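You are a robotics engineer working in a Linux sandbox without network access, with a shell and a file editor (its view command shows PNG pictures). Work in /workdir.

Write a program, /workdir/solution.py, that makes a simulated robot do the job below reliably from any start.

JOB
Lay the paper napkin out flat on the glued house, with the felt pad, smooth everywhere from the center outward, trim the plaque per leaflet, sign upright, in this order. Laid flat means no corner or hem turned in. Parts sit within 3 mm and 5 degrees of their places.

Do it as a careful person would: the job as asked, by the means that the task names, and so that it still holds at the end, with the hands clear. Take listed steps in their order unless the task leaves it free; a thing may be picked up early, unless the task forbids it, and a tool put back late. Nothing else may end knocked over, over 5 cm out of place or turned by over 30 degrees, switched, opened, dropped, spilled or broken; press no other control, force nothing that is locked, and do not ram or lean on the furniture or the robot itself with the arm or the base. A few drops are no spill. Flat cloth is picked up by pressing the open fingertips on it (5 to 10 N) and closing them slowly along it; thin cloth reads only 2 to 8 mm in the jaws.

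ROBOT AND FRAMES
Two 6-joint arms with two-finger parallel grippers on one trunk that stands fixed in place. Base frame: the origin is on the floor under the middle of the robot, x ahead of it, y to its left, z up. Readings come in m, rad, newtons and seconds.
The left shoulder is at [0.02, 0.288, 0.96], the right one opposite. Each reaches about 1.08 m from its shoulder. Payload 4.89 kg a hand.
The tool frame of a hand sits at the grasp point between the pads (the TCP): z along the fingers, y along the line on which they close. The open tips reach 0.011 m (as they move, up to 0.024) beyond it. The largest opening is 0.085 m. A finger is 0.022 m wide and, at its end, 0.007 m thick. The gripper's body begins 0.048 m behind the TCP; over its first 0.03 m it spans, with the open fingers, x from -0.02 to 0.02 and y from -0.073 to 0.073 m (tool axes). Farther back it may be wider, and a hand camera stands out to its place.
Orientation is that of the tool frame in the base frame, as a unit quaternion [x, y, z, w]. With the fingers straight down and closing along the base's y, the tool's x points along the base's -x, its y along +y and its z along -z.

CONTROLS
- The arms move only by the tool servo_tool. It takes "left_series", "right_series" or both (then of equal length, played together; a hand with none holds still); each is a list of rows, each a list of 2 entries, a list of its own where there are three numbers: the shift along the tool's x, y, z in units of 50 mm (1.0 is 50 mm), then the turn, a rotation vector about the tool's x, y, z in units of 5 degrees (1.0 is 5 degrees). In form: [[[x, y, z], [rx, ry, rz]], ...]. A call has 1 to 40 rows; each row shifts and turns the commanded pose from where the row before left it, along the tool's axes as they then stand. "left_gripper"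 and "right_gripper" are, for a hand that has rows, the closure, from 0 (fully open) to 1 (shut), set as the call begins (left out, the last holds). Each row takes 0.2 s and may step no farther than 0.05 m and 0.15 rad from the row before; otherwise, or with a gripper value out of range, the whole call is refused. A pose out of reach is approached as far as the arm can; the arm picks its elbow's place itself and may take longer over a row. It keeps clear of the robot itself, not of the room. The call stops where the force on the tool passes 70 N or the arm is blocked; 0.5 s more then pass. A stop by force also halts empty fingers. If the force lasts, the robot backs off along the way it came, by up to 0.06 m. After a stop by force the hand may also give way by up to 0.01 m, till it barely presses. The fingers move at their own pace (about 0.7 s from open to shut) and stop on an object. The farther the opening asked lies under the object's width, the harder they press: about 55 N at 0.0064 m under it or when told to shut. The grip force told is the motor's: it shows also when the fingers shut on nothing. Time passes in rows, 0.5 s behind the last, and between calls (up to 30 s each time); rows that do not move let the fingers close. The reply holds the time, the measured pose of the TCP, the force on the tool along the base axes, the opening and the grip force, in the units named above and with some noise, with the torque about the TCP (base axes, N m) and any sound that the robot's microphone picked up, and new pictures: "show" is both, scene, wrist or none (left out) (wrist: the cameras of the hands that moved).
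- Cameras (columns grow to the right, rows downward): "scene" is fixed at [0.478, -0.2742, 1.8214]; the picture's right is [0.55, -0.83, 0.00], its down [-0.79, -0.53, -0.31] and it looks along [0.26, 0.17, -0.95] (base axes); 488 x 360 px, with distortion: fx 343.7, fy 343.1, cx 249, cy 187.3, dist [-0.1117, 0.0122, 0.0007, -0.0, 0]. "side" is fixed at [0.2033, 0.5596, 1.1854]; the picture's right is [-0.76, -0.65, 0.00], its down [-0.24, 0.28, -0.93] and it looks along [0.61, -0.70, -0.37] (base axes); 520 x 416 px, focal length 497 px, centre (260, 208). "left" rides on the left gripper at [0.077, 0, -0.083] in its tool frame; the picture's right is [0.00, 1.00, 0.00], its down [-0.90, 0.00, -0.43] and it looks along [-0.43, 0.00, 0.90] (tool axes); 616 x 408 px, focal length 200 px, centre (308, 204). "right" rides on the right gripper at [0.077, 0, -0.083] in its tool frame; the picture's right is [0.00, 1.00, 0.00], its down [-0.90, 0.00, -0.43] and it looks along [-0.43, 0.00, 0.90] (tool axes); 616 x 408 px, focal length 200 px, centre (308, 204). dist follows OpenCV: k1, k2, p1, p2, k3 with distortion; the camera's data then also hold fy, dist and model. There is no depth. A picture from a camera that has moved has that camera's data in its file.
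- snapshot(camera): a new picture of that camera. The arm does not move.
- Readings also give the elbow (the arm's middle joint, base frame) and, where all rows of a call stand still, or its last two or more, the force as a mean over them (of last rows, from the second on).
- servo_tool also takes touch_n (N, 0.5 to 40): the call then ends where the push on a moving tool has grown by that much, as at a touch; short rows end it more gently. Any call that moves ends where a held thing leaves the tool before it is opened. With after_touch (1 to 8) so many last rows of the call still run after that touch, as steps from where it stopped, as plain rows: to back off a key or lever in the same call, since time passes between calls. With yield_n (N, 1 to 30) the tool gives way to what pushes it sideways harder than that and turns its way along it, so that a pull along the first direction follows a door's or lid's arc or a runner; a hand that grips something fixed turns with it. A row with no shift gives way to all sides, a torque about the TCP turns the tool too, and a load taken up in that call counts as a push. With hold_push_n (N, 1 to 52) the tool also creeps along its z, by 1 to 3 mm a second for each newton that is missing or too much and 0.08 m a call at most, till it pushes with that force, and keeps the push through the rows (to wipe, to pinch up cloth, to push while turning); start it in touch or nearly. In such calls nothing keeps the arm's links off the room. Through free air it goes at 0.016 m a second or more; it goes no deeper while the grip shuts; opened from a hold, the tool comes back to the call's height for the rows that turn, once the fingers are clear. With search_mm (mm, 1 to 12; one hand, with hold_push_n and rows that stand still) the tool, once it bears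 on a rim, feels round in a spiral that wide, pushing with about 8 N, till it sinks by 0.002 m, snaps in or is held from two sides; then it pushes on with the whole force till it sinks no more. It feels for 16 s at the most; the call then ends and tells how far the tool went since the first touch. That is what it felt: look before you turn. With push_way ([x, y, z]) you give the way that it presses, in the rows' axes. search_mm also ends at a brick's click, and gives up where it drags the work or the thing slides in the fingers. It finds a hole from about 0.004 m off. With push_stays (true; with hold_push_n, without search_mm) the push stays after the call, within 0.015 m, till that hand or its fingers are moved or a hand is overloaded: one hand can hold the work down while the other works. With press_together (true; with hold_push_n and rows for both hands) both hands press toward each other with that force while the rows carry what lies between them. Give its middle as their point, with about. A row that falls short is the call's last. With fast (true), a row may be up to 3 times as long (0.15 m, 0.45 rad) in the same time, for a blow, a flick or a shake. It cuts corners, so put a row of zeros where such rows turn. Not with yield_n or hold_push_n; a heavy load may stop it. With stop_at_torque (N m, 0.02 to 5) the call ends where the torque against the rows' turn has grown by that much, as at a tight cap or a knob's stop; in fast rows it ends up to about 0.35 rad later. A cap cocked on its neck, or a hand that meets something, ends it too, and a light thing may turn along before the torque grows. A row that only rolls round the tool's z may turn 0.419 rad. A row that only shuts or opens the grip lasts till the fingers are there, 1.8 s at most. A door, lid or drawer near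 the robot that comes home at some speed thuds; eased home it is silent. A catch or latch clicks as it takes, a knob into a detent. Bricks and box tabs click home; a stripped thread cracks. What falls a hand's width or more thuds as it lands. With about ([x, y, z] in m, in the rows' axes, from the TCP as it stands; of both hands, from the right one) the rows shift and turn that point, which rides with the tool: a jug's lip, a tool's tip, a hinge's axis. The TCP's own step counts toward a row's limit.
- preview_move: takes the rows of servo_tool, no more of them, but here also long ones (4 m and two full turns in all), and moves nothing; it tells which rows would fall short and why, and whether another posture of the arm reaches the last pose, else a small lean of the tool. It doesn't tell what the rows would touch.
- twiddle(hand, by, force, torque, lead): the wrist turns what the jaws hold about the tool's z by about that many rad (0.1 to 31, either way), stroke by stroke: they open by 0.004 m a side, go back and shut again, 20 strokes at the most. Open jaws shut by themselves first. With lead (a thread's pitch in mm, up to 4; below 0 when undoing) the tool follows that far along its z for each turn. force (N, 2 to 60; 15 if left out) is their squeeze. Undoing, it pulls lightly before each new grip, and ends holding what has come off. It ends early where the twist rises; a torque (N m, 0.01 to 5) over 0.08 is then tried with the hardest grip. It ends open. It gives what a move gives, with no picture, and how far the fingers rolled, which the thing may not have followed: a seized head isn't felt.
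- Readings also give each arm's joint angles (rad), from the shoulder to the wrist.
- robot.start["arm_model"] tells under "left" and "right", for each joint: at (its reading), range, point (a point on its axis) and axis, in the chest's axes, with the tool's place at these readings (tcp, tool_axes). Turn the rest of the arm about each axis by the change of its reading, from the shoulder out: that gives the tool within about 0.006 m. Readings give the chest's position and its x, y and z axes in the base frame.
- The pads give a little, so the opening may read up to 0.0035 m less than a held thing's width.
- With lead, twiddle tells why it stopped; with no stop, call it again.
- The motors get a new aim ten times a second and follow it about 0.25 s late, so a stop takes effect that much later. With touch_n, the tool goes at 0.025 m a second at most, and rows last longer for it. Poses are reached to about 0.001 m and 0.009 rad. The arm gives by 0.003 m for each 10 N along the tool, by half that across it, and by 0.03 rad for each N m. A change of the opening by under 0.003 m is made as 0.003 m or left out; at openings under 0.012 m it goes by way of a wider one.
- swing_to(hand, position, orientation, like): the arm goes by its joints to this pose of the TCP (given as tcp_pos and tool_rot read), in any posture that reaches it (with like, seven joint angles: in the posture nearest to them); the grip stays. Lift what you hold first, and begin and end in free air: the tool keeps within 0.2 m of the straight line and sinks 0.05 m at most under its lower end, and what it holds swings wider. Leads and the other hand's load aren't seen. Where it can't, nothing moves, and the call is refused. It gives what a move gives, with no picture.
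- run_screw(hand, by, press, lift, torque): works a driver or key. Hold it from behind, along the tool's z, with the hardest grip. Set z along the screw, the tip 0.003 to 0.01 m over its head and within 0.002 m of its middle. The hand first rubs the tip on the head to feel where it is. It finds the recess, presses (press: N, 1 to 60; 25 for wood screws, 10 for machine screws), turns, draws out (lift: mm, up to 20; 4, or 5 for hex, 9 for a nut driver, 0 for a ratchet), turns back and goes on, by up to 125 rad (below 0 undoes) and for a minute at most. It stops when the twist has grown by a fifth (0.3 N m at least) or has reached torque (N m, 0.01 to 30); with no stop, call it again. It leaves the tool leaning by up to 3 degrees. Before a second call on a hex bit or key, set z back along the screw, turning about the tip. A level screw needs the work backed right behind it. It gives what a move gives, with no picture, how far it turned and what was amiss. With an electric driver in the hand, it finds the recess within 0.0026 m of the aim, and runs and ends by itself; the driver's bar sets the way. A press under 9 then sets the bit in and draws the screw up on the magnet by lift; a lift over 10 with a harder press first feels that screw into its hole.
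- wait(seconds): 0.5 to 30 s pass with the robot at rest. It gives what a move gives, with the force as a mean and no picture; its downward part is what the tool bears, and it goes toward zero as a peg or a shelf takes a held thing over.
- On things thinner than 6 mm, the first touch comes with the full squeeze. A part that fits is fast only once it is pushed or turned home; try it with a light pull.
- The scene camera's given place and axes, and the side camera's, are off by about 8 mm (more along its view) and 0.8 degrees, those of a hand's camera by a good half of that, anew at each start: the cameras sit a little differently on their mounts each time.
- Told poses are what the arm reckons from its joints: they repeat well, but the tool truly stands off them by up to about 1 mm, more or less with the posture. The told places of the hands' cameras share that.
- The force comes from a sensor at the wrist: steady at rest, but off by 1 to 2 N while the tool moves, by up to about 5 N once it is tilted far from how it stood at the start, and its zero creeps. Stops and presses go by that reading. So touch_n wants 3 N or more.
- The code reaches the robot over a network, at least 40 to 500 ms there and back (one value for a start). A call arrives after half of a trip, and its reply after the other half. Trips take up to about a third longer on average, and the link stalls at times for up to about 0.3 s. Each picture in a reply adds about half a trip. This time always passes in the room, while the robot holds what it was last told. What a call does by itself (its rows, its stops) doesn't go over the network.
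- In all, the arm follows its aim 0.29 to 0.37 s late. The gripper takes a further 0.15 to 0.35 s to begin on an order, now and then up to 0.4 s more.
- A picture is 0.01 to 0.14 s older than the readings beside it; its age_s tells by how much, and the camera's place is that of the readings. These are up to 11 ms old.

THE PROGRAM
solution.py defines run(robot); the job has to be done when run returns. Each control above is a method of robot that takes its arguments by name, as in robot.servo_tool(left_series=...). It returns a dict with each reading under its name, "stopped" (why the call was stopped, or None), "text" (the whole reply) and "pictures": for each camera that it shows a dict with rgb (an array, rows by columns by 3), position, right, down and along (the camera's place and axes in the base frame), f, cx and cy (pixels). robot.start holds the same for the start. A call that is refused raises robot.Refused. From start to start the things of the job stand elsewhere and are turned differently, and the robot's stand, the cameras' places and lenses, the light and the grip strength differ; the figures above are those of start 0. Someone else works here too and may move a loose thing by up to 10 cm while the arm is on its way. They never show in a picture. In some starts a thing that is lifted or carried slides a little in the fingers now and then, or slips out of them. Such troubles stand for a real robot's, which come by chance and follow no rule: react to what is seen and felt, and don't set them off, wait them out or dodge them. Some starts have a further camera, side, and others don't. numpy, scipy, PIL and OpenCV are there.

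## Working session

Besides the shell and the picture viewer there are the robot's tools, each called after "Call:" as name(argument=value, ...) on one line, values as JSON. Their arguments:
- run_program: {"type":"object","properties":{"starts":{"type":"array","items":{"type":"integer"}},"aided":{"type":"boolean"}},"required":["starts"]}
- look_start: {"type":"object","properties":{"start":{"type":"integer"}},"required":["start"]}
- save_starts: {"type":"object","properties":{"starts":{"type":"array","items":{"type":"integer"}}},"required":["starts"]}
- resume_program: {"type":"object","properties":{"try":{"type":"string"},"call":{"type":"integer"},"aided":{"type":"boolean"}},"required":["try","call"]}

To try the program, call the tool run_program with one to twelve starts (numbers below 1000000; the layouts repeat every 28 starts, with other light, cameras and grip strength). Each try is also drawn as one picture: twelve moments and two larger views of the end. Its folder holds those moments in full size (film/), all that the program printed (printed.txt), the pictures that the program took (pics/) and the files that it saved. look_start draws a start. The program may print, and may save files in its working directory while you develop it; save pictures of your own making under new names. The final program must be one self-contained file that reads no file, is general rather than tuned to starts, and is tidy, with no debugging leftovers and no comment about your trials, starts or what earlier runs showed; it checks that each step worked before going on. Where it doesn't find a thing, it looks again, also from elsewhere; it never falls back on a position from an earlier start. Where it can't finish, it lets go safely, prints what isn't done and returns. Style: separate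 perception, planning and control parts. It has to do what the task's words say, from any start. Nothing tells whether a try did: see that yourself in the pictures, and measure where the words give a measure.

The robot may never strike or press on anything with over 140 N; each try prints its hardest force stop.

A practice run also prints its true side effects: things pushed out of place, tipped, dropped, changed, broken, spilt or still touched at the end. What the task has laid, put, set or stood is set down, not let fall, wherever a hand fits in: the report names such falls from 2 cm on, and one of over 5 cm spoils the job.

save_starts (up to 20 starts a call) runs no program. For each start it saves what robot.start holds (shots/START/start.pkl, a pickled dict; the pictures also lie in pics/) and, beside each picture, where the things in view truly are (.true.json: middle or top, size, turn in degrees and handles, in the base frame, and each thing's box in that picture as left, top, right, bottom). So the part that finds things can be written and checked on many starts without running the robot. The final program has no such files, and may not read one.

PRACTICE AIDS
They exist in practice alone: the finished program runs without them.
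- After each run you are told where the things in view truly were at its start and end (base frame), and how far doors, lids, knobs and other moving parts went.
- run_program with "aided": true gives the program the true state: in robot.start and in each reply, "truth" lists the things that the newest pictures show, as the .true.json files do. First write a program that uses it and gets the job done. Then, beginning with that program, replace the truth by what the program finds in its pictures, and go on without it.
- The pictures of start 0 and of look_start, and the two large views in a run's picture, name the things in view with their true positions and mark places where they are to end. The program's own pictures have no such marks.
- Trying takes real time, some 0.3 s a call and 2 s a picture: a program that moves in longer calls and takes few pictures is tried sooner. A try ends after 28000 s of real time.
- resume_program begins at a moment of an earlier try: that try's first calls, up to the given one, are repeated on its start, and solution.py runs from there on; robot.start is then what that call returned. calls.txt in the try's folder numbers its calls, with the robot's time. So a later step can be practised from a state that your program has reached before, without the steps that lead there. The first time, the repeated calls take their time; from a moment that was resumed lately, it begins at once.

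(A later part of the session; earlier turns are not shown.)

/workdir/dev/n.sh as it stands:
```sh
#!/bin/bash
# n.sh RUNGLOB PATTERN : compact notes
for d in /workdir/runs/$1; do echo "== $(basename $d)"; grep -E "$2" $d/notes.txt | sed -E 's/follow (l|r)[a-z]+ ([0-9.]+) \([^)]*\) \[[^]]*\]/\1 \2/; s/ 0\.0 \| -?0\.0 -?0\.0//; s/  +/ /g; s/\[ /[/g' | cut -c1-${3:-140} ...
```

Call:
run_program(starts=[84,86,87,91,93,94,97,99,105,106,109,110], aided=true)

```text
start 84: the program ran to its end; ended at 791 s after 452 calls; force stops 0; side effects: none; picture: runs/075_start84/film.png
truly, at the start (base frame, m): paper napkin middle [0.732, 0.122, 0.741], its own corners [[0.664, 0.176, 0.74], [0.664, 0.068, 0.74], [0.772, 0.068, 0.74], [0.772, 0.176, 0.741]], 100% lying open; glued house top [0.809, -0.078, 0.778], turned -92.0 degrees; felt pad middle [0.817, 0.26, 0.759], turned 142.0 degrees; plaque middle [0.821, -0.078, 0.759], turned -92.0 degrees; roof slat middle [0.624, -0.313, 0.756], turned -74.0 degrees; roof slat middle [0.675, -0.582, 0.756], turned -158.0 degrees; chimney middle [0.959, -0.334, 0.755], turned -16.0 degrees; flat tree middle [0.78, -0.322, 0.753], turned -85.0 degrees; flat tree middle [0.745, -0.435, 0.753], turned 5.0 degrees; star middle [0.889, -0.495, 0.75], turned -143.0 degrees; snowflake disc middle [0.628, 0.052, 0.75], turned 174.0 degrees; noel sign middle [0.696, -0.305, 0.75], turned 103.0 degrees; gold tree middle [0.677, 0.307, 0.772], turned -180.0 degrees; tiny house middle [0.677, 0.375, 0.773], turned -84.0 degrees; favor base middle [0.675, 0.48, 0.753], turned -90.0 degrees
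truly, at the end (base frame, m): paper napkin middle [0.774, -0.065, 0.779], its own corners [[0.71, -0.008, 0.778], [0.704, -0.116, 0.778], [0.812, -0.119, 0.783], [0.816, -0.017, 0.781]], 100% lying open; glued house top [0.781, -0.066, 0.778], turned -92.0 degrees; felt pad middle [0.817, 0.26, 0.759], turned 142.0 degrees; plaque middle [0.793, -0.067, 0.759], turned -92.0 degrees; roof slat middle [0.633, -0.26, 0.747], turned -86.0 degrees; roof slat middle [0.675, -0.582, 0.756], turned -158.0 degrees; chimney middle [0.884, -0.117, 0.773], turned -93.0 degrees; flat tree middle [0.78, -0.322, 0.753], turned -85.0 degrees; flat tree middle [0.745, -0.435, 0.753], turned 5.0 degrees; star middle [0.889, -0.495, 0.75], turned -143.0 degrees; snowflake disc middle [0.628, 0.052, 0.75], turned 174.0 degrees; noel sign middle [0.696, -0.305, 0.75], turned 103.0 degrees; favor base middle [0.675, 0.48, 0.753], turned -90.0 degrees; tiny house middle [0.677, 0.375, 0.773], turned -84.0 degrees; gold tree middle [0.677, 0.307, 0.772], turned -180.0 degrees
the roof slat slipped from the right hand; trying again
Stopped: the roof slat was not found. Not done: fitting the roof slat, fitting the roof slat, fitting the tree, fitting the tree, fitting the snowflake disc, fitting the star, fitting the sign.

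start 86: the program ran to its end; ended at 1120 s after 588 calls; force stops 0; side effects: none; picture: runs/075_start86/film.png
truly, at the start (base frame, m): paper napkin middle [0.732, 0.222, 0.741], its own corners [[0.664, 0.276, 0.74], [0.664, 0.168, 0.74], [0.772, 0.168, 0.74], [0.773, 0.276, 0.741]], 100% lying open; glued house top [0.861, 0.005, 0.778], turned 2.0 degrees; felt pad middle [0.896, 0.276, 0.759], turned 34.0 degrees; plaque middle [0.861, 0.017, 0.759], turned 2.0 degrees; roof slat middle [0.678, -0.089, 0.756], turned -69.0 degrees; roof slat middle [0.813, -0.239, 0.756], turned -81.0 degrees; chimney middle [0.802, -0.346, 0.755], turned 107.0 degrees; flat tree middle [0.714, -0.217, 0.753], turned 177.0 degrees; flat tree middle [0.994, -0.257, 0.753], turned -16.0 degrees; star middle [0.859, -0.422, 0.75], turned -19.0 degrees; snowflake disc middle [0.621, 0.188, 0.75], turned -41.0 degrees; noel sign middle [0.691, -0.433, 0.75], turned 131.0 degrees; gold tree middle [0.677, 0.407, 0.772], turned 180.0 degrees; tiny house middle [0.677, 0.475, 0.773], turned -84.0 degrees
truly, at the end (base frame, m): paper napkin middle [0.843, 0.002, 0.779], its own corners [[0.796, -0.069, 0.778], [0.9, -0.062, 0.779], [0.892, 0.046, 0.78], [0.793, 0.038, 0.779]], 100% lying open; glued house top [0.84, 0.006, 0.778], turned 1.0 degrees; felt pad middle [0.895, 0.276, 0.759], turned 34.0 degrees; plaque middle [0.839, 0.018, 0.759], turned 1.0 degrees; roof slat middle [0.872, 0.082, 0.774], turned -47.0 degrees; roof slat middle [0.803, 0.08, 0.774], turned 49.0 degrees; chimney middle [0.884, 0.112, 0.773], turned 0.0 degrees; flat tree middle [0.938, -0.041, 0.778], turned -1.0 degrees; flat tree middle [0.739, -0.035, 0.771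], turned 1.0 degrees; star middle [0.743, 0.116, 0.768], turned 1.0 degrees; snowflake disc middle [0.941, 0.119, 0.768], turned -174.0 degrees; noel sign middle [0.842, -0.102, 0.768], turned 1.0 degrees; tiny house middle [0.677, 0.475, 0.773], turned -84.0 degrees; gold tree middle [0.677, 0.407, 0.772], turned 180.0 degrees; favor base middle [0.675, 0.58, 0.753], turned -90.0 degrees
The napkin is laid and smoothed, and the plaque is trimmed.

start 87: the program ran to its end; ended at 744 s after 393 calls; force stops 0; side effects: none; picture: runs/075_start87/film.png
truly, at the start (base frame, m): paper napkin middle [0.732, 0.222, 0.741], its own corners [[0.664, 0.276, 0.74], [0.664, 0.168, 0.74], [0.772, 0.168, 0.74], [0.772, 0.276, 0.741]], 100% lying open; glued house top [0.765, 0.014, 0.778], turned -89.0 degrees; felt pad middle [0.902, 0.368, 0.759], turned 14.0 degrees; plaque middle [0.777, 0.014, 0.759], turned -89.0 degrees; roof slat middle [0.832, -0.328, 0.756], turned 160.0 degrees; roof slat middle [0.717, -0.399, 0.756], turned -58.0 degrees; chimney middle [0.67, -0.194, 0.755], turned 4.0 degrees; flat tree middle [0.771, -0.221, 0.753], turned -179.0 degrees; flat tree middle [0.929, -0.194, 0.753], turned -35.0 degrees; star middle [0.841, -0.426, 0.75], turned 75.0 degrees; snowflake disc middle [0.64, 0.355, 0.75], turned 94.0 degrees; noel sign middle [0.682, -0.489, 0.75], turned 178.0 degrees; gold tree middle [0.677, 0.407, 0.772], turned -180.0 degrees; tiny house middle [0.677, 0.475, 0.773], turned -84.0 degrees
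truly, at the end (base frame, m): paper napkin middle [0.758, 0.016, 0.779], its own corners [[0.691, 0.072, 0.778], [0.689, -0.036, 0.782], [0.797, -0.038, 0.783], [0.797, 0.063, 0.779]], 100% lying open; glued house top [0.765, 0.014, 0.778], turned -89.0 degrees; felt pad middle [0.902, 0.368, 0.759], turned 14.0 degrees; plaque middle [0.777, 0.014, 0.759], turned -89.0 degrees; roof slat middle [0.832, -0.328, 0.756], turned 160.0 degrees; roof slat middle [0.717, -0.399, 0.756], turned -58.0 degrees; chimney middle [0.665, -0.221, 0.755], turned -90.0 degrees; flat tree middle [0.771, -0.221, 0.753], turned -179.0 degrees; flat tree middle [0.929, -0.194, 0.753], turned -35.0 degrees; star middle [0.841, -0.426, 0.75], turned 75.0 degrees; snowflake disc middle [0.64, 0.355, 0.75], turned 94.0 degrees; noel sign middle [0.682, -0.489, 0.75], turned 178.0 degrees; tiny house middle [0.677, 0.475, 0.773], turned -84.0 degrees; gold tree middle [0.677, 0.407, 0.772], turned -180.0 degrees; favor base middle [0.675, 0.58, 0.753], turned -90.0 degrees
Stopped: the chimney doesn't go into its place. Not done: fitting the chimney, fitting the roof slat, fitting the roof slat, fitting the tree, fitting the tree, fitting the snowflake disc, fitting the star, fitting the sign.

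start 91: the program ran to its end; ended at 1062 s after 595 calls; force stops 0; side effects: none; picture: runs/075_start91/film.png
truly, at the start (base frame, m): paper napkin middle [0.782, 0.122, 0.741], its own corners [[0.714, 0.176, 0.74], [0.714, 0.068, 0.74], [0.822, 0.068, 0.74], [0.822, 0.176, 0.741]], 100% lying open; glued house top [0.832, -0.12, 0.778], turned 2.0 degrees; felt pad middle [0.816, 0.245, 0.759], turned -115.0 degrees; plaque middle [0.832, -0.108, 0.759], turned 2.0 degrees; roof slat middle [0.691, -0.447, 0.756], turned 78.0 degrees; roof slat middle [0.766, -0.588, 0.756], turned -19.0 degrees; chimney middle [0.768, -0.504, 0.755], turned -123.0 degrees; flat tree middle [0.924, -0.349, 0.753], turned -61.0 degrees; flat tree middle [0.796, -0.422, 0.753], turned 94.0 degrees; star middle [0.829, -0.33, 0.75], turned -174.0 degrees; snowflake disc middle [0.723, 0.224, 0.75], turned 92.0 degrees; noel sign middle [0.74, -0.327, 0.75], turned -93.0 degrees; gold tree middle [0.727, 0.307, 0.772], turned -180.0 degrees; tiny house middle [0.727, 0.375, 0.773], turned -84.0 degrees
truly, at the end (base frame, m): paper napkin middle [0.789, -0.104, 0.779], its own corners [[0.741, -0.175, 0.781], [0.847, -0.164, 0.783], [0.833, -0.062, 0.78], [0.741, -0.069, 0.782]], 97% lying open; glued house top [0.788, -0.1, 0.778], turned 3.0 degrees; felt pad middle [0.817, 0.247, 0.759], turned -115.0 degrees; plaque middle [0.787, -0.088, 0.759], turned 3.0 degrees; roof slat middle [0.75, -0.028, 0.774], turned 51.0 degrees; roof slat middle [0.819, -0.024, 0.774], turned -45.0 degrees; chimney middle [0.829, 0.006, 0.773], turned 3.0 degrees; flat tree middle [0.892, -0.133, 0.771], turned 2.0 degrees; flat tree middle [0.688, -0.144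, 0.771], turned 3.0 degrees; star middle [0.689, 0.003, 0.768], turned -141.0 degrees; snowflake disc middle [0.885, 0.016, 0.768], turned 3.0 degrees; noel sign middle [0.794, -0.208, 0.768], turned 3.0 degrees; favor base middle [0.725, 0.48, 0.753], turned -90.0 degrees; tiny house middle [0.727, 0.375, 0.773], turned -84.0 degrees
The napkin is laid and smoothed, and the plaque is trimmed.

start 93: the program ran to its end; ended at 879 s after 497 calls; force stops 0; side effects: none; picture: runs/075_start93/film.png
truly, at the start (base frame, m): paper napkin middle [0.732, 0.222, 0.741], its own corners [[0.664, 0.276, 0.74], [0.664, 0.168, 0.74], [0.772, 0.168, 0.74], [0.773, 0.276, 0.741]], 100% lying open; glued house top [0.854, 0.011, 0.778], turned 176.0 degrees; felt pad middle [0.762, 0.322, 0.759], turned 109.0 degrees; plaque middle [0.853, -0.001, 0.759], turned 176.0 degrees; roof slat middle [0.668, -0.212, 0.756], turned -166.0 degrees; roof slat middle [0.69, -0.305, 0.756], turned 141.0 degrees; chimney middle [0.884, -0.436, 0.755], turned 113.0 degrees; flat tree middle [0.789, -0.226, 0.753], turned -167.0 degrees; flat tree middle [0.957, -0.32, 0.753], turned -169.0 degrees; star middle [0.931, -0.231, 0.75], turned -90.0 degrees; snowflake disc middle [0.672, 0.329, 0.75], turned -127.0 degrees; noel sign middle [0.665, 0.027, 0.75], turned -73.0 degrees; gold tree middle [0.677, 0.407, 0.772], turned 180.0 degrees; tiny house middle [0.677, 0.475, 0.773], turned -84.0 degrees
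truly, at the end (base frame, m): paper napkin middle [0.839, 0.015, 0.78], its own corners [[0.901, 0.075, 0.779], [0.796, 0.087, 0.787], [0.79, -0.018, 0.786], [0.876, -0.028, 0.783]], 97% lying open; glued house top [0.841, 0.013, 0.778], turned 175.0 degrees; felt pad middle [0.763, 0.322, 0.759], turned 110.0 degrees; plaque middle [0.84, 0.001, 0.759], turned 175.0 degrees; roof slat middle [0.799, -0.058, 0.774], turned 127.0 degrees; roof slat middle [0.869, -0.064, 0.774], turned -137.0 degrees; chimney middle [0.785, -0.087, 0.773], turned 174.0 degrees; flat tree middle [0.789, -0.226, 0.753], turned -167.0 degrees; flat tree middle [0.957, -0.32, 0.753], turned -169.0 degrees; star middle [0.931, -0.231, 0.75], turned -90.0 degrees; snowflake disc middle [0.672, 0.329, 0.75], turned -127.0 degrees; noel sign middle [0.665, 0.027, 0.75], turned -73.0 degrees; tiny house middle [0.677, 0.475, 0.773], turned -84.0 degrees; gold tree middle [0.677, 0.407, 0.772], turned 180.0 degrees; favor base middle [0.675, 0.58, 0.753], turned -90.0 degrees
Stopped: the roof slat was not found. Not done: fitting the roof slat, fitting the tree, fitting the tree, fitting the snowflake disc, fitting the star, fitting the sign.

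start 94: the program ran to its end; ended at 1133 s after 564 calls; force stops 0; side effects: none; picture: runs/075_start94/film.png
truly, at the start (base frame, m): paper napkin middle [0.732, 0.222, 0.741], its own corners [[0.664, 0.276, 0.74], [0.664, 0.168, 0.74], [0.772, 0.168, 0.74], [0.772, 0.276, 0.741]], 100% lying open; glued house top [0.841, -0.007, 0.778], turned 86.0 degrees; felt pad middle [0.863, 0.244, 0.759], turned -116.0 degrees; plaque middle [0.829, -0.006, 0.759], turned 86.0 degrees; roof slat middle [0.767, -0.258, 0.756], turned 70.0 degrees; roof slat middle [0.684, -0.462, 0.756], turned -169.0 degrees; chimney middle [0.74, -0.381, 0.755], turned -91.0 degrees; flat tree middle [0.876, -0.279, 0.753], turned -75.0 degrees; flat tree middle [0.859, -0.436, 0.753], turned -122.0 degrees; star middle [0.656, -0.361, 0.75], turned 80.0 degrees; snowflake disc middle [0.636, 0.296, 0.75], turned 93.0 degrees; noel sign middle [0.687, -0.254, 0.75], turned -94.0 degrees; gold tree middle [0.677, 0.407, 0.772], turned -180.0 degrees
truly, at the end (base frame, m): paper napkin middle [0.815, -0.005, 0.779], its own corners [[0.884, -0.05, 0.782], [0.834, 0.033, 0.778], [0.784, 0.045, 0.781], [0.783, -0.043, 0.782]], 70% lying open; glued house top [0.82, -0.003, 0.778], turned 85.0 degrees; felt pad middle [0.862, 0.245, 0.759], turned -115.0 degrees; plaque middle [0.808, -0.002, 0.759], turned 85.0 degrees; roof slat middle [0.749, 0.038, 0.774], turned 37.0 degrees; roof slat middle [0.743, -0.031, 0.774], turned 134.0 degrees; chimney middle [0.72, 0.053, 0.773], turned 85.0 degrees; flat tree middle [0.867, 0.096, 0.771], turned 85.0 degrees; flat tree middle [0.851, -0.107, 0.771], turned 86.0 degrees; star middle [0.701, -0.088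, 0.768], turned 86.0 degrees; snowflake disc middle [0.719, 0.109, 0.768], turned 25.0 degrees; noel sign middle [0.928, -0.011, 0.768], turned 85.0 degrees; tiny house middle [0.677, 0.475, 0.773], turned -84.0 degrees; gold tree middle [0.677, 0.407, 0.772], turned -180.0 degrees
truly, parts that move: iron heat dial turns from 0 (shut) to 270 (open) degrees: 0 at the start, 0 to 0 on the way, 0 at the end
The napkin doesn't look quite flat and in place after smoothing.
The napkin is laid and smoothed, and the plaque is trimmed.

start 97: the program ran to its end; ended at 1403 s after 844 calls; force stops 0; side effects: none; picture: runs/075_start97/film.png
truly, at the start (base frame, m): paper napkin middle [0.732, 0.222, 0.741], its own corners [[0.664, 0.276, 0.74], [0.664, 0.168, 0.74], [0.772, 0.168, 0.74], [0.772, 0.276, 0.741]], 100% lying open; glued house top [0.77, 0.013, 0.778], turned -86.0 degrees; felt pad middle [0.667, 0.342, 0.759], turned -82.0 degrees; plaque middle [0.782, 0.014, 0.759], turned -86.0 degrees; roof slat middle [0.64, -0.251, 0.756], turned -80.0 degrees; roof slat middle [0.925, -0.352, 0.756], turned 154.0 degrees; chimney middle [0.799, -0.352, 0.755], turned 78.0 degrees; flat tree middle [0.794, -0.224, 0.753], turned -169.0 degrees; flat tree middle [0.677, -0.483, 0.753], turned -99.0 degrees; star middle [0.909, -0.27, 0.75], turned -108.0 degrees; snowflake disc middle [0.623, 0.239, 0.75], turned 60.0 degrees; noel sign middle [0.709, -0.251, 0.75], turned -97.0 degrees; gold tree middle [0.677, 0.407, 0.772], turned -180.0 degrees
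truly, at the end (base frame, m): paper napkin middle [0.764, 0.01, 0.779], its own corners [[0.694, 0.056, 0.784], [0.701, -0.046, 0.782], [0.808, -0.038, 0.782], [0.796, 0.06, 0.778]], 100% lying open; glued house top [0.77, 0.013, 0.778], turned -86.0 degrees; felt pad middle [0.667, 0.344, 0.759], turned -83.0 degrees; plaque middle [0.782, 0.014, 0.759], turned -86.0 degrees; roof slat middle [0.64, -0.251, 0.756], turned -80.0 degrees; roof slat middle [0.947, -0.339, 0.747], turned 136.0 degrees; chimney middle [0.877, -0.027, 0.773], turned -86.0 degrees; flat tree middle [0.794, -0.224, 0.753], turned -169.0 degrees; flat tree middle [0.677, -0.483, 0.753], turned -99.0 degrees; star middle [0.908, -0.267, 0.75], turned -110.0 degrees; snowflake disc middle [0.623, 0.239, 0.75], turned 60.0 degrees; noel sign middle [0.709, -0.251, 0.75], turned -97.0 degrees; tiny house middle [0.677, 0.475, 0.773], turned -84.0 degrees; gold tree middle [0.677, 0.407, 0.772], turned -180.0 degrees; favor base middle [0.675, 0.58, 0.753], turned -90.0 degrees
the roof slat slipped from the right hand; trying again
Stopped: the roof slat could not be taken. Not done: fitting the roof slat, fitting the roof slat, fitting the tree, fitting the tree, fitting the snowflake disc, fitting the star, fitting the sign.

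start 99: the program ran to its end; ended at 1136 s after 610 calls; force stops 0; side effects: ply on the floor; picture: runs/075_start99/film.png
truly, at the start (base frame, m): paper napkin middle [0.782, 0.172, 0.741], its own corners [[0.714, 0.226, 0.74], [0.714, 0.118, 0.74], [0.822, 0.118, 0.74], [0.822, 0.226, 0.741]], 100% lying open; glued house top [0.844, -0.04, 0.778], turned -90.0 degrees; felt pad middle [0.951, 0.248, 0.759], turned -100.0 degrees; plaque middle [0.856, -0.04, 0.759], turned -90.0 degrees; roof slat middle [0.921, -0.245, 0.756], turned 162.0 degrees; roof slat middle [0.691, -0.346, 0.756], turned -89.0 degrees; chimney middle [0.872, -0.495, 0.755], turned 178.0 degrees; flat tree middle [0.754, -0.36, 0.753], turned -1.0 degrees; flat tree middle [0.9, -0.327, 0.753], turned 83.0 degrees; star middle [0.799, -0.24, 0.75], turned -163.0 degrees; snowflake disc middle [0.743, 0.271, 0.75], turned -21.0 degrees; noel sign middle [0.766, -0.538, 0.75], turned -13.0 degrees
truly, at the end (base frame, m): paper napkin middle [0.395, -0.308, 0.009], its own corners [[0.335, -0.366, 0.002], [0.441, -0.36, 0.0], [0.442, -0.283, 0.022], [0.356, -0.268, 0.003]], 82% lying open; glued house top [0.808, -0.03, 0.778], turned -89.0 degrees; felt pad middle [0.951, 0.246, 0.759], turned -98.0 degrees; plaque middle [0.82, -0.03, 0.759], turned -89.0 degrees; roof slat middle [0.883, -0.064, 0.774], turned -137.0 degrees; roof slat middle [0.882, 0.006, 0.774], turned -41.0 degrees; chimney middle [0.914, -0.076, 0.773], turned -89.0 degrees; flat tree middle [0.771, -0.133, 0.771], turned -89.0 degrees; flat tree middle [0.768, 0.071, 0.771], turned -89.0 degrees; star middle [0.917, 0.064, 0.768], turned -161.0 degrees; snowflake disc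 middle [0.92, -0.133, 0.768], turned -29.0 degrees; noel sign middle [0.7, -0.033, 0.768], turned -89.0 degrees; tiny house middle [0.727, 0.425, 0.773], turned -84.0 degrees; favor base middle [0.725, 0.53, 0.753], turned -90.0 degrees; gold tree middle [0.727, 0.357, 0.772], turned -180.0 degrees
The napkin doesn't look quite flat and in place after smoothing.
The napkin is laid and smoothed, and the plaque is trimmed.

start 105: the program ran to its end; ended at 976 s after 604 calls; force stops 0; side effects: none; picture: runs/075_start105/film.png
truly, at the start (base frame, m): paper napkin middle [0.732, 0.222, 0.741], its own corners [[0.664, 0.276, 0.74], [0.664, 0.168, 0.74], [0.772, 0.168, 0.74], [0.773, 0.276, 0.741]], 100% lying open; glued house top [0.811, 0.01, 0.778], turned 85.0 degrees; felt pad middle [0.741, 0.332, 0.759], turned 95.0 degrees; plaque middle [0.799, 0.011, 0.759], turned 85.0 degrees; roof slat middle [0.652, -0.225, 0.756], turned -89.0 degrees; roof slat middle [0.613, -0.235, 0.756], turned 88.0 degrees; chimney middle [0.73, -0.385, 0.755], turned 113.0 degrees; flat tree middle [0.771, -0.214, 0.753], turned -3.0 degrees; flat tree middle [0.923, -0.337, 0.753], turned 146.0 degrees; star middle [0.866, -0.242, 0.75], turned 176.0 degrees; snowflake disc middle [0.673, 0.322, 0.75], turned 97.0 degrees; noel sign middle [0.703, -0.217, 0.75], turned -85.0 degrees; gold tree middle [0.677, 0.407, 0.772], turned 180.0 degrees; tiny house middle [0.677, 0.475, 0.773], turned -84.0 degrees
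truly, at the end (base frame, m): paper napkin middle [0.819, 0.009, 0.779], its own corners [[0.878, -0.054, 0.783], [0.891, 0.052, 0.777], [0.786, 0.063, 0.78], [0.776, -0.026, 0.779]], 97% lying open; glued house top [0.811, 0.01, 0.778], turned 85.0 degrees; felt pad middle [0.741, 0.33, 0.759], turned 96.0 degrees; plaque middle [0.799, 0.011, 0.759], turned 85.0 degrees; roof slat middle [0.739, 0.051, 0.774], turned 37.0 degrees; roof slat middle [0.733, -0.018, 0.774], turned 134.0 degrees; chimney middle [0.71, 0.066, 0.773], turned 85.0 degrees; flat tree middle [0.858, 0.109, 0.771], turned 85.0 degrees; flat tree middle [0.841, -0.095, 0.771], turned 85.0 degrees; star middle [0.692, -0.078, 0.768], turned 157.0 degrees; snowflake disc middle [0.71, 0.123, 0.768], turned 145.0 degrees; noel sign middle [0.918, 0.002, 0.768], turned 85.0 degrees; tiny house middle [0.677, 0.475, 0.773], turned -84.0 degrees; gold tree middle [0.677, 0.407, 0.772], turned 180.0 degrees; favor base middle [0.675, 0.58, 0.753], turned -90.0 degrees
The napkin doesn't look quite flat and in place after smoothing.
the snowflake disc slipped from the left hand; trying again
The napkin is laid and smoothed, and the plaque is trimmed.

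start 106: the program ran to its end; ended at 1194 s after 603 calls; force stops 0; side effects: none; picture: runs/075_start106/film.png
truly, at the start (base frame, m): paper napkin middle [0.732, 0.222, 0.741], its own corners [[0.664, 0.276, 0.74], [0.664, 0.168, 0.74], [0.772, 0.168, 0.74], [0.773, 0.276, 0.741]], 100% lying open; glued house top [0.768, 0.007, 0.778], turned -90.0 degrees; felt pad middle [0.633, 0.206, 0.759], turned 104.0 degrees; plaque middle [0.78, 0.007, 0.759], turned -90.0 degrees; roof slat middle [0.829, -0.394, 0.756], turned 14.0 degrees; roof slat middle [0.801, -0.245, 0.756], turned -89.0 degrees; chimney middle [0.892, -0.322, 0.755], turned 110.0 degrees; flat tree middle [0.904, -0.197, 0.753], turned 147.0 degrees; flat tree middle [0.666, -0.453, 0.753], turned -109.0 degrees; star middle [0.813, -0.469, 0.75], turned -57.0 degrees; snowflake disc middle [0.698, 0.324, 0.75], turned -5.0 degrees; noel sign middle [0.708, -0.195, 0.75], turned 175.0 degrees; gold tree middle [0.677, 0.407, 0.772], turned 180.0 degrees
truly, at the end (base frame, m): paper napkin middle [0.764, 0.008, 0.779], its own corners [[0.696, 0.061, 0.778], [0.699, -0.041, 0.784], [0.798, -0.038, 0.783], [0.802, 0.056, 0.78]], 99% lying open; glued house top [0.767, 0.007, 0.778], turned -90.0 degrees; felt pad middle [0.635, 0.204, 0.759], turned 104.0 degrees; plaque middle [0.779, 0.007, 0.759], turned -90.0 degrees; roof slat middle [0.842, 0.042, 0.774], turned -42.0 degrees; roof slat middle [0.842, -0.027, 0.774], turned -138.0 degrees; chimney middle [0.871, -0.04, 0.773], turned -90.0 degrees; flat tree middle [0.729, 0.109, 0.771], turned -90.0 degrees; flat tree middle [0.728, -0.095, 0.771], turned -90.0 degrees; star middle [0.879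, 0.105, 0.768], turned -18.0 degrees; snowflake disc middle [0.877, -0.097, 0.768], turned 149.0 degrees; noel sign middle [0.659, 0.008, 0.768], turned -90.0 degrees; tiny house middle [0.677, 0.475, 0.773], turned -84.0 degrees; gold tree middle [0.677, 0.407, 0.772], turned 180.0 degrees; favor base middle [0.675, 0.58, 0.753], turned -90.0 degrees
Stopped: the sign doesn't go into its place. Not done: fitting the sign.

start 109: the program ran to its end; ended at 971 s after 466 calls; force stops 0; side effects: ply is still touched; picture: runs/075_start109/film.png
truly, at the start (base frame, m): paper napkin middle [0.732, 0.172, 0.741], its own corners [[0.664, 0.226, 0.74], [0.664, 0.118, 0.74], [0.772, 0.118, 0.74], [0.773, 0.226, 0.741]], 100% lying open; glued house top [0.841, -0.041, 0.778], turned -90.0 degrees; felt pad middle [0.719, 0.279, 0.759], turned -121.0 degrees; plaque middle [0.853, -0.041, 0.759], turned -90.0 degrees; roof slat middle [0.657, -0.175, 0.756], turned -81.0 degrees; roof slat middle [0.958, -0.277, 0.756], turned -161.0 degrees; chimney middle [0.843, -0.482, 0.755], turned 150.0 degrees; flat tree middle [0.756, -0.234, 0.753], turned 101.0 degrees; flat tree middle [0.872, -0.359, 0.753], turned -62.0 degrees; star middle [0.684, -0.432, 0.75], turned 2.0 degrees; snowflake disc middle [0.65, 0.294, 0.75], turned 11.0 degrees; noel sign middle [0.739, -0.323, 0.75], turned -6.0 degrees; gold tree middle [0.677, 0.357, 0.772], turned 180.0 degrees; tiny house middle [0.677, 0.425, 0.773], turned -84.0 degrees
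truly, at the end (base frame, m): paper napkin middle [0.5, 0.526, 1.031], its own corners [[0.496, 0.528, 1.089], [0.479, 0.575, 1.053], [0.48, 0.512, 0.996], [0.533, 0.52, 1.028]], 20% lying open; glued house top [0.794, -0.015, 0.778], turned -90.0 degrees; felt pad middle [0.664, 0.16, 0.759], turned -180.0 degrees; plaque middle [0.806, -0.015, 0.759], turned -90.0 degrees; roof slat middle [0.657, -0.175, 0.756], turned -81.0 degrees; roof slat middle [0.958, -0.277, 0.756], turned -161.0 degrees; chimney middle [0.843, -0.482, 0.755], turned 150.0 degrees; flat tree middle [0.756, -0.234, 0.753], turned 101.0 degrees; flat tree middle [0.872, -0.359, 0.753], turned -62.0 degrees; star middle [0.684, -0.432, 0.75], turned 2.0 degrees; snowflake disc middle [0.65, 0.294, 0.75], turned 11.0 degrees; noel sign middle [0.739, -0.323, 0.75], turned -6.0 degrees; tiny house middle [0.677, 0.425, 0.773], turned -84.0 degrees; favor base middle [0.675, 0.53, 0.753], turned -90.0 degrees; gold tree middle [0.677, 0.357, 0.772], turned 180.0 degrees
Stopped: the felt pad could not be taken. Not done: smoothing it, fitting the chimney, fitting the roof slat, fitting the roof slat, fitting the tree, fitting the tree, fitting the snowflake disc, fitting the star, fitting the sign.

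start 110: the program ran to its end; ended at 778 s after 410 calls; force stops 0; side effects: none; picture: runs/075_start110/film.png
truly, at the start (base frame, m): paper napkin middle [0.732, 0.222, 0.741], its own corners [[0.664, 0.276, 0.74], [0.664, 0.168, 0.74], [0.772, 0.168, 0.74], [0.773, 0.276, 0.741]], 100% lying open; glued house top [0.812, -0.007, 0.778], turned -88.0 degrees; felt pad middle [0.932, 0.184, 0.759], turned 16.0 degrees; plaque middle [0.824, -0.006, 0.759], turned -88.0 degrees; roof slat middle [0.639, -0.058, 0.756], turned -104.0 degrees; roof slat middle [0.699, -0.204, 0.756], turned 174.0 degrees; chimney middle [0.801, -0.39, 0.755], turned -137.0 degrees; flat tree middle [0.929, -0.204, 0.753], turned -95.0 degrees; flat tree middle [0.731, -0.475, 0.753], turned 88.0 degrees; star middle [0.827, -0.243, 0.75], turned -151.0 degrees; snowflake disc middle [0.679, 0.343, 0.75], turned -68.0 degrees; noel sign middle [0.718, -0.279, 0.75], turned -4.0 degrees; gold tree middle [0.677, 0.407, 0.772], turned 180.0 degrees
truly, at the end (base frame, m): paper napkin middle [0.799, -0.014, 0.778], its own corners [[0.731, 0.039, 0.778], [0.733, -0.069, 0.778], [0.842, -0.066, 0.78], [0.837, 0.036, 0.78]], 100% lying open; glued house top [0.806, -0.011, 0.778], turned -88.0 degrees; felt pad middle [0.931, 0.183, 0.759], turned 16.0 degrees; plaque middle [0.818, -0.011, 0.759], turned -88.0 degrees; roof slat middle [0.639, -0.058, 0.756], turned -104.0 degrees; roof slat middle [0.699, -0.204, 0.756], turned 174.0 degrees; chimney middle [0.817, -0.333, 0.751], turned 53.0 degrees; flat tree middle [0.929, -0.204, 0.753], turned -95.0 degrees; flat tree middle [0.731, -0.475, 0.753], turned 88.0 degrees; star middle [0.827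, -0.243, 0.75], turned -151.0 degrees; snowflake disc middle [0.679, 0.343, 0.75], turned -68.0 degrees; noel sign middle [0.718, -0.279, 0.75], turned -4.0 degrees; tiny house middle [0.677, 0.475, 0.773], turned -84.0 degrees; gold tree middle [0.677, 0.407, 0.772], turned 180.0 degrees; favor base middle [0.675, 0.58, 0.753], turned -90.0 degrees
the chimney slipped from the right hand; trying again
Stopped: the chimney could not be taken. Not done: fitting the chimney, fitting the roof slat, fitting the roof slat, fitting the tree, fitting the tree, fitting the snowflake disc, fitting the star, fitting the sign.
```

```bash
cd /workdir; for d in runs/075_*; do echo "== $(basename $d)"; grep -E "follow .* nap|half" $d/notes.txt | sed -E 's/follow (l|r)[a-z]+ ([0-9.]+) \([^)]*\) \[[^]]*\]//; s/  +/ /g; s/\[ /[/g; s/nap //' | grep -v "top-3" | awk '{k=$0; sub(/^ ?[0-9]+ p[0-9]+ /,"",k); if(k!=p)print; p=k}' | awk 'NR<=5' | cut -c1-90; done
```

```text
== 075_start105
 120 p20 d[5.6 13.3] rot24 L[-11 -19 -11 -1] z[0 -14 1 4] top16 open0.97
 163 p21 d[-2.2 1.9] rot-1 L[-3 -5 -17 -2] z[0 0 1 6] top19 open0.93
 411 p26 half d[0.8 -3.4] rot-2 L[0 -2 -15 -1] z[3 0 2 1] top4 open0.98
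 540 p32 half d[1. -4.2] rot-2 L[0 -1 -18 -2] z[5 -1 2 1] top5 open0.97
 589 p39 d[1. -4.2] rot-2 L[0 -1 -18 -2] z[5 -1 2 1] top5 open0.97
== 075_start106
 134 p20 d[-5.1 -2. ] rot-2 L[-1 -2 -4 0] z[0 -3 0 5] top10 open1.0
 150 p21 d[-1.6 -0. ] rot2 L[-1 -5 -5 -2] z[0 0 1 15] top16 open1.0
 464 p26 half d[-2.5 0.7] rot1 L[-9 -6 -8 -3] z[6 12 4 3] top12 open0.97
 610 p32 half d[-1.7 0.7] rot1 L[-5 -5 -8 -2] z[0 6 3 2] top7 open0.98
 637 p34 d[-1.7 0.7] rot1 L[-5 -5 -8 -2] z[0 6 3 2] top7 open0.98
== 075_start109
 177 p22 d[3. -0.8] rot1 L[0 0 -5 0] z[0 0 0 13] top13 open1.0
 480 p27 half d[4.8 -1.6] rot1 L[-2 1 -8 -3] z[6 0 2 1] top6 open1.0
 661 p33 half d[-523.8 -339.6] rot-121 L[-32 -25 -35 -26] z[315 264 202 247] top315 open0.
== 075_start110
 146 p21 d[2.3 -1.6] rot-0 L[0 0 -6 -1] z[0 0 0 14] top14 open1.0
 417 p26 half d[2.8 -2.6] rot0 L[0 1 -6 -3] z[0 0 2 3] top3 open1.0
 574 p32 half d[2.9 -2.4] rot-0 L[0 1 -6 -2] z[0 0 2 2] top4 open1.0
 636 p39 d[2.9 -2.4] rot-0 L[0 1 -6 -2] z[0 0 2 2] top4 open1.0
== 075_start84
 132 p21 d[0.2 -2.3] rot-2 L[0 1 -4 1] z[0 0 1 10] top10 open1.0
 152 p22 d[-0.2 -2.6] rot-1 L[0 1 -6 0] z[0 0 1 9] top10 open1.0
 411 p27 half d[-0.6 -2.8] rot-0 L[0 0 -6 -1] z[0 0 7 3] top7 open1.0
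 568 p33 half d[-0.7 -2.6] rot-1 L[-1 0 -6 -2] z[0 0 5 3] top7 open1.0
 615 p40 d[-0.7 -2.6] rot-1 L[-1 0 -6 -2] z[0 0 5 3] top7 open1.0
== 075_start86
 146 p21 d[1.7 0.4] rot4 L[-1 -2 -4 0] z[0 -2 1 4] top9 open1.0
 447 p26 half d[3.6 -0.7] rot3 L[-3 -1 -9 -1] z[0 1 5 1] top8 open1.0
 593 p32 half d[3.9 -0.7] rot3 L[-2 -1 -9 -1] z[0 5 2 1] top6 open1.0
 643 p39 d[3.9 -0.7] rot3 L[-2 -1 -9 -1] z[0 5 2 1] top6 open1.0
 728 p50 d[3.6 -0.7] rot3 L[-3 -1 -9 -1] z[0 5 2 1] top6 open1.0
== 075_start87
 126 p20 d[-2. -2.5] rot-2 L[0 1 -4 1] z[0 0 0 4] top10 open1.0
 427 p25 half d[-1. -3.5] rot-2 L[0 0 -7 -2] z[0 0 4 1] top4 open1.0
 568 p31 half d[-1. -3.5] rot-2 L[0 0 -7 -2] z[0 4 5 1] top5 open1.0
 624 p38 d[-1. -3.5] rot-2 L[0 0 -7 -2] z[0 4 5 1] top5 open1.0
== 075_start91
 148 p22 d[4.1 3.7] rot7 L[0 -1 -6 0] z[0 1 1 2] top12 open1.0
 165 p23 d[0. 1.7] rot1 L[-1 -3 -7 0] z[5 8 3 11] top17 open1.0
 421 p28 half d[0.9 1.7] rot2 L[-1 -4 -14 -2] z[1 13 4 5] top13 open0.99
 595 p34 half d[0.6 1.2] rot2 L[-2 -4 -13 -3] z[3 5 3 4] top5 open0.97
 642 p41 d[0.6 1.2] rot2 L[-2 -4 -13 -3] z[3 5 3 4] top5 open0.97
== 075_start93
 141 p21 d[10.4 4.7] rot7 L[0 -1 -13 -1] z[0 0 7 13] top13 open1.0
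 160 p22 d[4.3 0.7] rot-0 L[-1 -1 -21 -4] z[14 1 10 18] top18 open0.95
 438 p27 half d[2.3 1.8] rot-1 L[0 -1 -15 -1] z[0 0 6 1] top8 open0.97
 584 p33 half d[2.2 2. ] rot-1 L[-1 -1 -20 -2] z[1 9 6 5] top9 open0.96
 633 p40 d[2.2 2. ] rot-1 L[-1 -1 -20 -2] z[1 9 6 5] top9 open0.96
== 075_start94
 163 p21 d[-12.9 17.5] rot18 L[-8 -53 -9 -1] z[0 0 4 0] top17 open0.9
 497 p29 half d[-13.3 15.9] rot19 L[-8 -55 -17 -6] z[6 0 4 4] top12 open0.78
 661 p35 half d[-12. 15.] rot20 L[-11 -55 -21 -7] z[4 0 4 4] top11 open0.72
 716 p42 d[-12. 15.] rot20 L[-11 -55 -21 -7] z[4 0 4 4] top11 open0.72
 777 p49 d[-12. 14.7] rot21 L[-12 -55 -21 -8] z[4 0 4 4] top11 open0.73
== 075_start97
 108 p20 d[1.3 -1.4] rot1 L[0 0 -3 1] z[0 2 0 3] top8 open1.0
 386 p25 half d[3. -2.1] rot1 L[-6 0 -9 -7] z[7 7 4 1] top7 open1.0
 513 p31 half d[3. -2.6] rot1 L[-6 -1 -9 -6] z[6 4 4 0] top7 open1.0
 559 p38 d[3. -2.6] rot1 L[-6 -1 -9 -6] z[6 4 4 0] top7 open1.0
== 075_start99
 156 p22 d[1.6 -1.3] rot-1 L[0 0 -5 -1] z[0 0 1 6] top9 open1.0
 421 p27 half d[253.8 -430.6] rot86 L[-2 -28 -19 -8] z[-776 -778 -756 -775] top-750 open0.
 648 p40 d[253.8 -430.6] rot86 L[-2 -28 -19 -8] z[-776 -778 -756 -775] top-750 open0.82
 794 p59 d[252.8 -429.6] rot86 L[-2 -28 -19 -8] z[-776 -778 -756 -775] top-750 open0.82
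 888 p71 d[251.8 -429.6] rot86 L[-2 -28 -19 -8] z[-776 -778 -756 -775] top-750 open0.82
```

```bash
cd /workdir; for s in 84 97 110 105; do echo "== $s"; grep -B9 -A3 "SLIP" runs/075_start$s/notes.txt | sed -E 's/  +/ /g; s/Grip\(//' | cut -c1-150; done
```

```text
== 84
 662 p46 FITTED chimney 0.84 (-0.1 -0.1 0.0 | 0.0 0.0 -0.5) [0.3 -0.3 0.0 yaw1.0 tilt0]
 665 p47 again roof slat None [('0.91', '[-0.4 1.3 0.0 yaw0.0 tilt0]'), ('0.05', '[80.5 116.2 0.0 yaw-112.8 tilt0]')]
 665 p47 fetch roof slat right x=35, y=0, yaw=0, width=14, tips=22.5, cost=1.1666666666666667) lean -0 cost 1.3 
 669 p48 there roof slat 0.95 (-0.0 0.0 0.0 | 0.0 0.0 -0.0) [-0.4 1.3 0.0 yaw0.0 tilt0]
 672 p49 there roof slat 0.95 (-0.1 0.1 0.0 | 0.0 0.0 0.1) [-0.4 1.4 0.0 yaw0.1 tilt0]
 675 p49 grip 0.014 43.1 [ 0.2 -0.3 -0.4] rot0.5 F[ 0. 0.5 -0.2] 
 676 p50 held roof slat 0.79 0.83 (1.9 -0.6 -0.0 | 0.0 -0.0 -0.6) (1.0 -0.3 -0.9 | 0.1 0.9 -0.8)
 676 p50 true [-0.3 1.9 -0.6 yaw-0.5 tilt0]
 680 p50 STOP stopped in row 7 (right hand): the held thing left the tool; the commanded pose is now the measured one
 680 p50 SLIP the roof slat slipped from the right hand
 687 p51 again roof slat None [('0.63', '[8.9 -0.1 0.0 yaw-0.0 tilt90]'), ('0.27', '[6.3 38.4 0.0 yaw-0.0 tilt90]')]
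 689 p52 again roof slat None [('0.31', '[-9.2 -1.3 0.0 yaw0.0 tilt90]')]
 689 p52 again roof slat 0 []
== 97
 667 p52 FITTED chimney 0.94 (0.3 -0.2 0.0 | 0.0 0.0 0.4) [1.1 0.5 0.0 yaw0.0 tilt0]
 670 p53 again roof slat None [('0.80', '[1.1 -0.6 0.0 yaw-0.4 tilt0]'), ('0.29', '[-22.0 10.8 0.0 yaw-0.2 tilt0]')]
 670 p53 fetch roof slat right x=35, y=0, yaw=0, width=14, tips=22.5, cost=1.1666666666666667) lean -0 cost 1.3 
 672 p54 there roof slat 0.90 (0.2 -0.2 0.0 | 0.0 0.0 -0.1) [1.1 -0.3 0.0 yaw-0.5 tilt0]
 675 p55 there roof slat 0.92 (-0.1 0.1 0.0 | 0.0 0.0 0.1) [1.2 -0.4 0.0 yaw-0.4 tilt0]
 677 p55 grip 0.0139 29.6 [-0.7 0.4 0.1] rot0.6 F[ 0. -0.1 -1. ] 
 679 p56 held roof slat 0.87 0.90 (0.2 1.3 -0.0 | -0.0 -0.0 -0.4) (-2.5 1.1 -3.0 | -0.3 1.7 -0.3)
 679 p56 true [1.1 -1.1 -0.1 yaw0.2 tilt0]
 681 p56 STOP stopped in row 4 (right hand): the held thing left the tool; the commanded pose is now the measured one
 681 p56 SLIP the roof slat slipped from the right hand
 686 p57 again roof slat None [('0.27', '[-3.7 -7.9 0.0 yaw-0.1 tilt90]')]
 686 p57 again roof slat 0 []
 686 p57 again roof slat 1 []
== 110
 636 p39 PRINT 0.71 flaw 0.48 (3.0 -2.7 0.0 | 0.0 0.0 -0.7)
 645 p40 again chimney None [('0.66', '[-0.6 1.7 0.0 yaw-0.2 tilt0]'), ('0.30', '[14.6 -14.8 0.0 yaw179.9 tilt0]')]
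 645 p40 fetch chimney right x=0, y=10.5, yaw=90, width=22, tips=8, cost=0.0) lean 8 cost 0.7 
 647 p41 there chimney 0.96 (0.2 -0.6 0.0 | 0.0 0.0 -0.2) [-1.2 2.0 0.0 yaw-0.3 tilt0]
 651 p42 there chimney 0.96 (-0.1 0.4 0.0 | 0.0 0.0 0.0) [-0.8 1.7 0.0 yaw-0.3 tilt0]
 654 p42 grip 0.022 33.7 [-1.6 -0.3 -0.4] rot0.3 F[-0.3 0.4 0.9] 
 656 p43 held chimney 0.96 0.99 (-0.2 0.9 -0.1 | -0.0 -0.0 0.7) (-0.1 4.2 -3.5 | 2.1 -0.2 0.7)
 656 p43 true [-0.2 1.5 0.1 yaw0.4 tilt0]
 660 p43 STOP stopped in row 7 (right hand): the held thing left the tool; the commanded pose is now the measured one
 660 p43 SLIP the chimney slipped from the right hand
 666 p44 again chimney None [('0.32', '[0.2 0.1 0.0 yaw-8.6 tilt90]')]
 666 p44 again chimney 0 []
 666 p44 again chimney 1 []
== 105
 800 p70 FITTED tree 0.84 (-0.1 -0.5 0.0 | 0.0 0.0 0.1) [-1.1 -0.1 0.0 yaw0.0 tilt0]
 808 p71 again snowflake disc None [('0.90', '[-0.6 -0.2 0.0 yaw21.2 tilt0]')]
 808 p71 fetch snowflake disc left x=0, y=0, yaw=40, width=42, tips=4, cost=0.0) lean -0 cost 0.1 
 811 p72 there snowflake disc 1.00 (-0.5 0.1 0.0 | 0.0 0.0 7.4) [-1.0 0.1 0.0 yaw7.9 tilt0]
 814 p73 there snowflake disc 1.00 (0.3 -0.2 0.0 | 0.0 0.0 4.8) [-0.8 -0.1 0.0 yaw5.3 tilt0]
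 816 p73 grip 0.0415 53.9 [0.1 1.2 0. ] rot0.3 F[ 0.4 -0.3 1. ] 
 818 p74 held snowflake disc 1.00 1.00 (-0.6 1.1 -0.1 | 0.0 0.0 -0.0) (1.5 0.3 -2.8 | 0.0 -0.1 -0.0)
 818 p74 true [-1.2 -0.1 -0.0 yaw0.5 tilt0]
 820 p74 STOP stopped in row 7 (left hand): the held thing left the tool; the commanded pose is now the measured one
 820 p74 SLIP the snowflake disc slipped from the left hand
 832 p75 again snowflake disc None [('0.86', '[-0.7 0.9 0.0 yaw25.6 tilt0]')]
 833 p76 again snowflake disc None [('0.93', '[-0.6 0.6 0.0 yaw-16.6 tilt0]'), ('0.14', '[-100.1 32.7 0.0 yaw8.7 tilt0]')]
 833 p76 fetch snowflake disc right x=0, y=0, yaw=20, width=42, tips=4, cost=0.0) lean -0 cost 0.0 
```

```bash
cd /workdir; dev/n.sh 075_start99 '.' 130 | awk '$1>325 && $1<440'; dev/n.sh 075_start109 '.' 130 | awk '$1>555 && $1<700'
```

```text
 347 p27 [1.3 -1.4 -0.4] rot0.3 F[-0.5 -2.9 5.2] 1.6
 348 p27 stroke [-43. -11.7] [-0.4 0.8 6. ] nap d[0.9 -2. ] rot-0 L[0 3 -5 1] z[0 1 2 5] top6 open1.0
 357 p27 [1.6 -0.6 -0.2] rot0.5 F[0.9 -1.9 3.7] 1.7
 360 p27 stroke [-43. -41.3] [-0.5 1.1 6. ] 
 369 p27 [-0.3 -1.7 -0.6] rot0.4 F[-1.7 -2.1 5.2] 2.7
 370 p27 stroke [-43. 18.] [0. 0.9 5.9] nap d[1.3 -2.3] rot-0 L[0 3 -7 0] z[0 1 2 6] top6 open1.0
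 380 p27 [0.5 -1.2 -0.5] rot0.1 F[2.1 -1.2 3.7] 2.0
 381 p27 stroke [-43. -71.] [-0.6 1. 6.1] 
 390 p27 [-0.4 0.3 -0.4] rot0.3 F[-1.7 -1.6 3.6] 2.1
 391 p27 stroke [-28.7 34. ] [-0.3 0.5 5.9] nap d[1.1 -2.5] rot0 L[0 3 -7 -1] z[0 1 2 5] top6 open1.0
 401 p27 [1.2 0.4 -0.3] rot0.4 F[1.9 -0.9 4.1] 1.9
 402 p27 stroke [-14.3 -71. ] [-0.6 0.7 5.8] 
 412 p27 [-1.2 0.8 -0.3] rot0.5 F[-1.5 -1.1 3.9] 1.9
 413 p27 stroke [-14.3 50. ] [-0.5 0.9 5.7] nap d[1.3 -2.3] rot-0 L[0 3 -7 0] z[0 0 2 5] top6 open1.0
 421 p27 half nap d[253.8 -430.6] rot86 L[-2 -28 -19 -8] z[-776 -778 -756 -775] top-750 open0.82
 428 p28 held felt pad 0.74 0.89 (0.1 -0.1 -0.1 | -0.0 0.0 0.7) (-0.2 -0.4 -1.2 | -0.0 5.3 0.8)
 428 p28 true [0.6 -0.7 0.6 yaw0.7 tilt0]
 564 p33 [0.2 0.2 -0.5] rot0.6 F[-0.4 2.9 5. ] 1.6
 565 p33 stroke [43. -11.7] [-1.1 0.3 6.6] 
 575 p33 [0.9 0.5 -0.4] rot0.3 F[1.3 2.5 3.8] 2.1
 576 p33 stroke [43. -41.3] [-1. 0.8 6.9] nap d[4.6 2.9] rot-1 L[-4 -3 -8 -13] z[12 16 2 0] top16 open0.97
 586 p33 [0.3 0.7 -0.3] rot0.3 F[-1.7 1.4 4.6] 1.7
 588 p33 stroke [43. 18.] [-1. 0.4 6.1] 
 598 p33 [0.1 -0.2 -0.3] rot0.1 F[1.8 1.7 3.8] 1.8
 600 p33 stroke [43. -71.] [-1.2 0.8 6.2] nap d[5.3 2.6] rot-2 L[-4 -1 -8 -15] z[12 13 3 0] top13 open0.97
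 610 p33 [0. 1.1 -0.3] rot0.3 F[-2.5 1.3 4.6] 2.2
 612 p33 stroke [28.7 34. ] [-0.6 0.7 6.4] 
 622 p33 [0.4 0. -0.6] rot0.2 F[3.2 1.4 5.2] 2.4
 623 p33 stroke [14.3 -71. ] [-1. 1.2 6.1] nap d[6. 3.4] rot-3 L[-4 -1 -8 -18] z[11 12 3 0] top12 open0.97
 634 p33 [-0.2 0.5 -0.1] rot0.5 F[-1.9 0.7 4.1] 2.6
 635 p33 stroke [14.3 50. ] [-0.7 1. 6.6] 
 646 p33 [-1.1 -0.8 -0.3] rot0.1 F[-1.5 0.6 3.5] 1.8
 648 p33 stroke [6. 66.] [-0.2 1.3 6.6] nap d[6. 3.4] rot-3 L[-4 -1 -8 -18] z[11 12 3 0] top12 open0.97
 661 p33 half nap d[-523.8 -339.6] rot-121 L[-32 -25 -35 -26] z[315 264 202 247] top315 open0.2
 667 p34 held felt pad 0.79 0.84 (0.0 0.4 -0.1 | -0.0 0.0 0.1) (0.2 0.2 -0.9 | -0.0 2.5 0.2)
 667 p34 true [-0.7 0.5 -0.5 yaw-0.1 tilt0]
 688 p35 again felt pad None [('0.95', '[-0.2 -1.8 0.0 yaw-0.0 tilt0]')]
 688 p35 fetch felt pad left Grip(x=0, y=0, yaw=0, width=28, tips=5.1, cost=0.0) lean -0 cost 0.0 
 690 p36 there felt pad 0.92 (-0.2 -0.0 0.6) [-0.4 -1.9 0.0 yaw0.6 tilt0]
 695 p37 there felt pad 0.82 (0.0 -0.0 0.0) [-0.4 -1.9 0.0 yaw0.6 tilt0]
 698 p37 gentle 27.20 0.0292 8.1
```

```bash
cd /workdir; ls runs/075_start99/film runs/075_start99/pics | head -40; dev/n.sh 075_start109 '.' 130 | awk '$1>470 && $1<566'; awk '$2>405 && $2<425' runs/075_start99/calls.txt; grep -n "" runs/075_start99/printed.txt | head
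```

```text
runs/075_start99/film:
00_0s.png
01_55s.png
02_122s.png
03_195s.png
04_275s.png
05_370s.png
06_447s.png
07_543s.png
08_627s.png
09_776s.png
10_962s.png
11_1136s.png

runs/075_start99/pics:
000_left.json
000_left.png
000_right.json
000_right.png
000_scene.json
000_scene.png
000_side.json
000_side.png
002_left.json
002_left.png
005_right.json
005_right.png
007_right.json
007_right.png
010_right.json
010_right.png
012_left.json
012_left.png
015_left.json
015_left.png
017_left.json
017_left.png
020_left.json
020_left.png
022_left.json
 480 p27 half nap d[4.8 -1.6] rot1 L[-2 1 -8 -3] z[6 0 2 1] top6 open1.0
 485 p28 held felt pad 0.85 0.89 (-1.0 -0.2 -0.0 | -0.0 0.0 -0.4) (1.5 -0.1 -1.1 | 0.2 -6.9 -0.3)
 485 p28 true [0.1 -2.0 -0.3 yaw-1.4 tilt0]
 504 p29 again felt pad None [('0.99', '[-1.5 0.3 0.0 yaw0.3 tilt0]')]
 504 p29 fetch felt pad right Grip(x=0, y=0, yaw=0, width=28, tips=5.1, cost=0.0) lean -0 cost 0.0 
 507 p30 there felt pad 0.93 (-0.2 0.3 -0.1) [-1.7 0.6 0.0 yaw0.2 tilt0]
 512 p31 there felt pad 0.80 (0.0 -0.4 0.3) [-1.7 0.2 0.0 yaw0.5 tilt0]
 515 p31 gentle 27.20 0.0281 2.0
 518 p31 grip 0.0281 1.9 [0.4 0.3 -0.9] rot0.6 F[0. 0.2 3.5] 
 519 p32 held felt pad 0.79 0.84 (0.8 0.7 -0.0 | -0.0 0.0 -0.6) (4.9 0.8 -1.2 | -0.2 -12.2 -0.5)
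 519 p32 true [-1.3 -0.2 0.3 yaw-0.2 tilt0]
 524 p33 held felt pad 0.81 0.89 (0.0 0.0 -0.0 | -0.0 0.0 -0.4) (-0.8 0.1 0.3 | -0.1 3.5 -0.3)
 524 p33 true [-1.0 -0.0 -0.2 yaw-0.6 tilt0]
 530 p33 dab [19.8 37.7] [0.4 -0.4 -0.3] rot0.1 F[-0.7 -0.1 5.4] 1.8 
 538 p33 dab [0. 59.8] [1.1 -0.2 -0.7] rot0.1 F[-1.2 -0.2 6.1] 2.1 nap d[5.1 -1.6] rot1 L[-2 1 -7 -3] z[6 0 1 3] top6 open1.0
 564 p33 [0.2 0.2 -0.5] rot0.6 F[-0.4 2.9 5. ] 1.6
 565 p33 stroke [43. -11.7] [-1.1 0.3 6.6] 
220 405.4 s servo_tool
221 407.7 s servo_tool
222 411.6 s servo_tool
223 412.8 s servo_tool
224 413.0 s snapshot
225 415.2 s servo_tool
226 417.3 s servo_tool
227 421.4 s servo_tool
228 421.6 s snapshot
1:The napkin doesn't look quite flat and in place after smoothing.
2:The napkin is laid and smoothed, and the plaque is trimmed.
```

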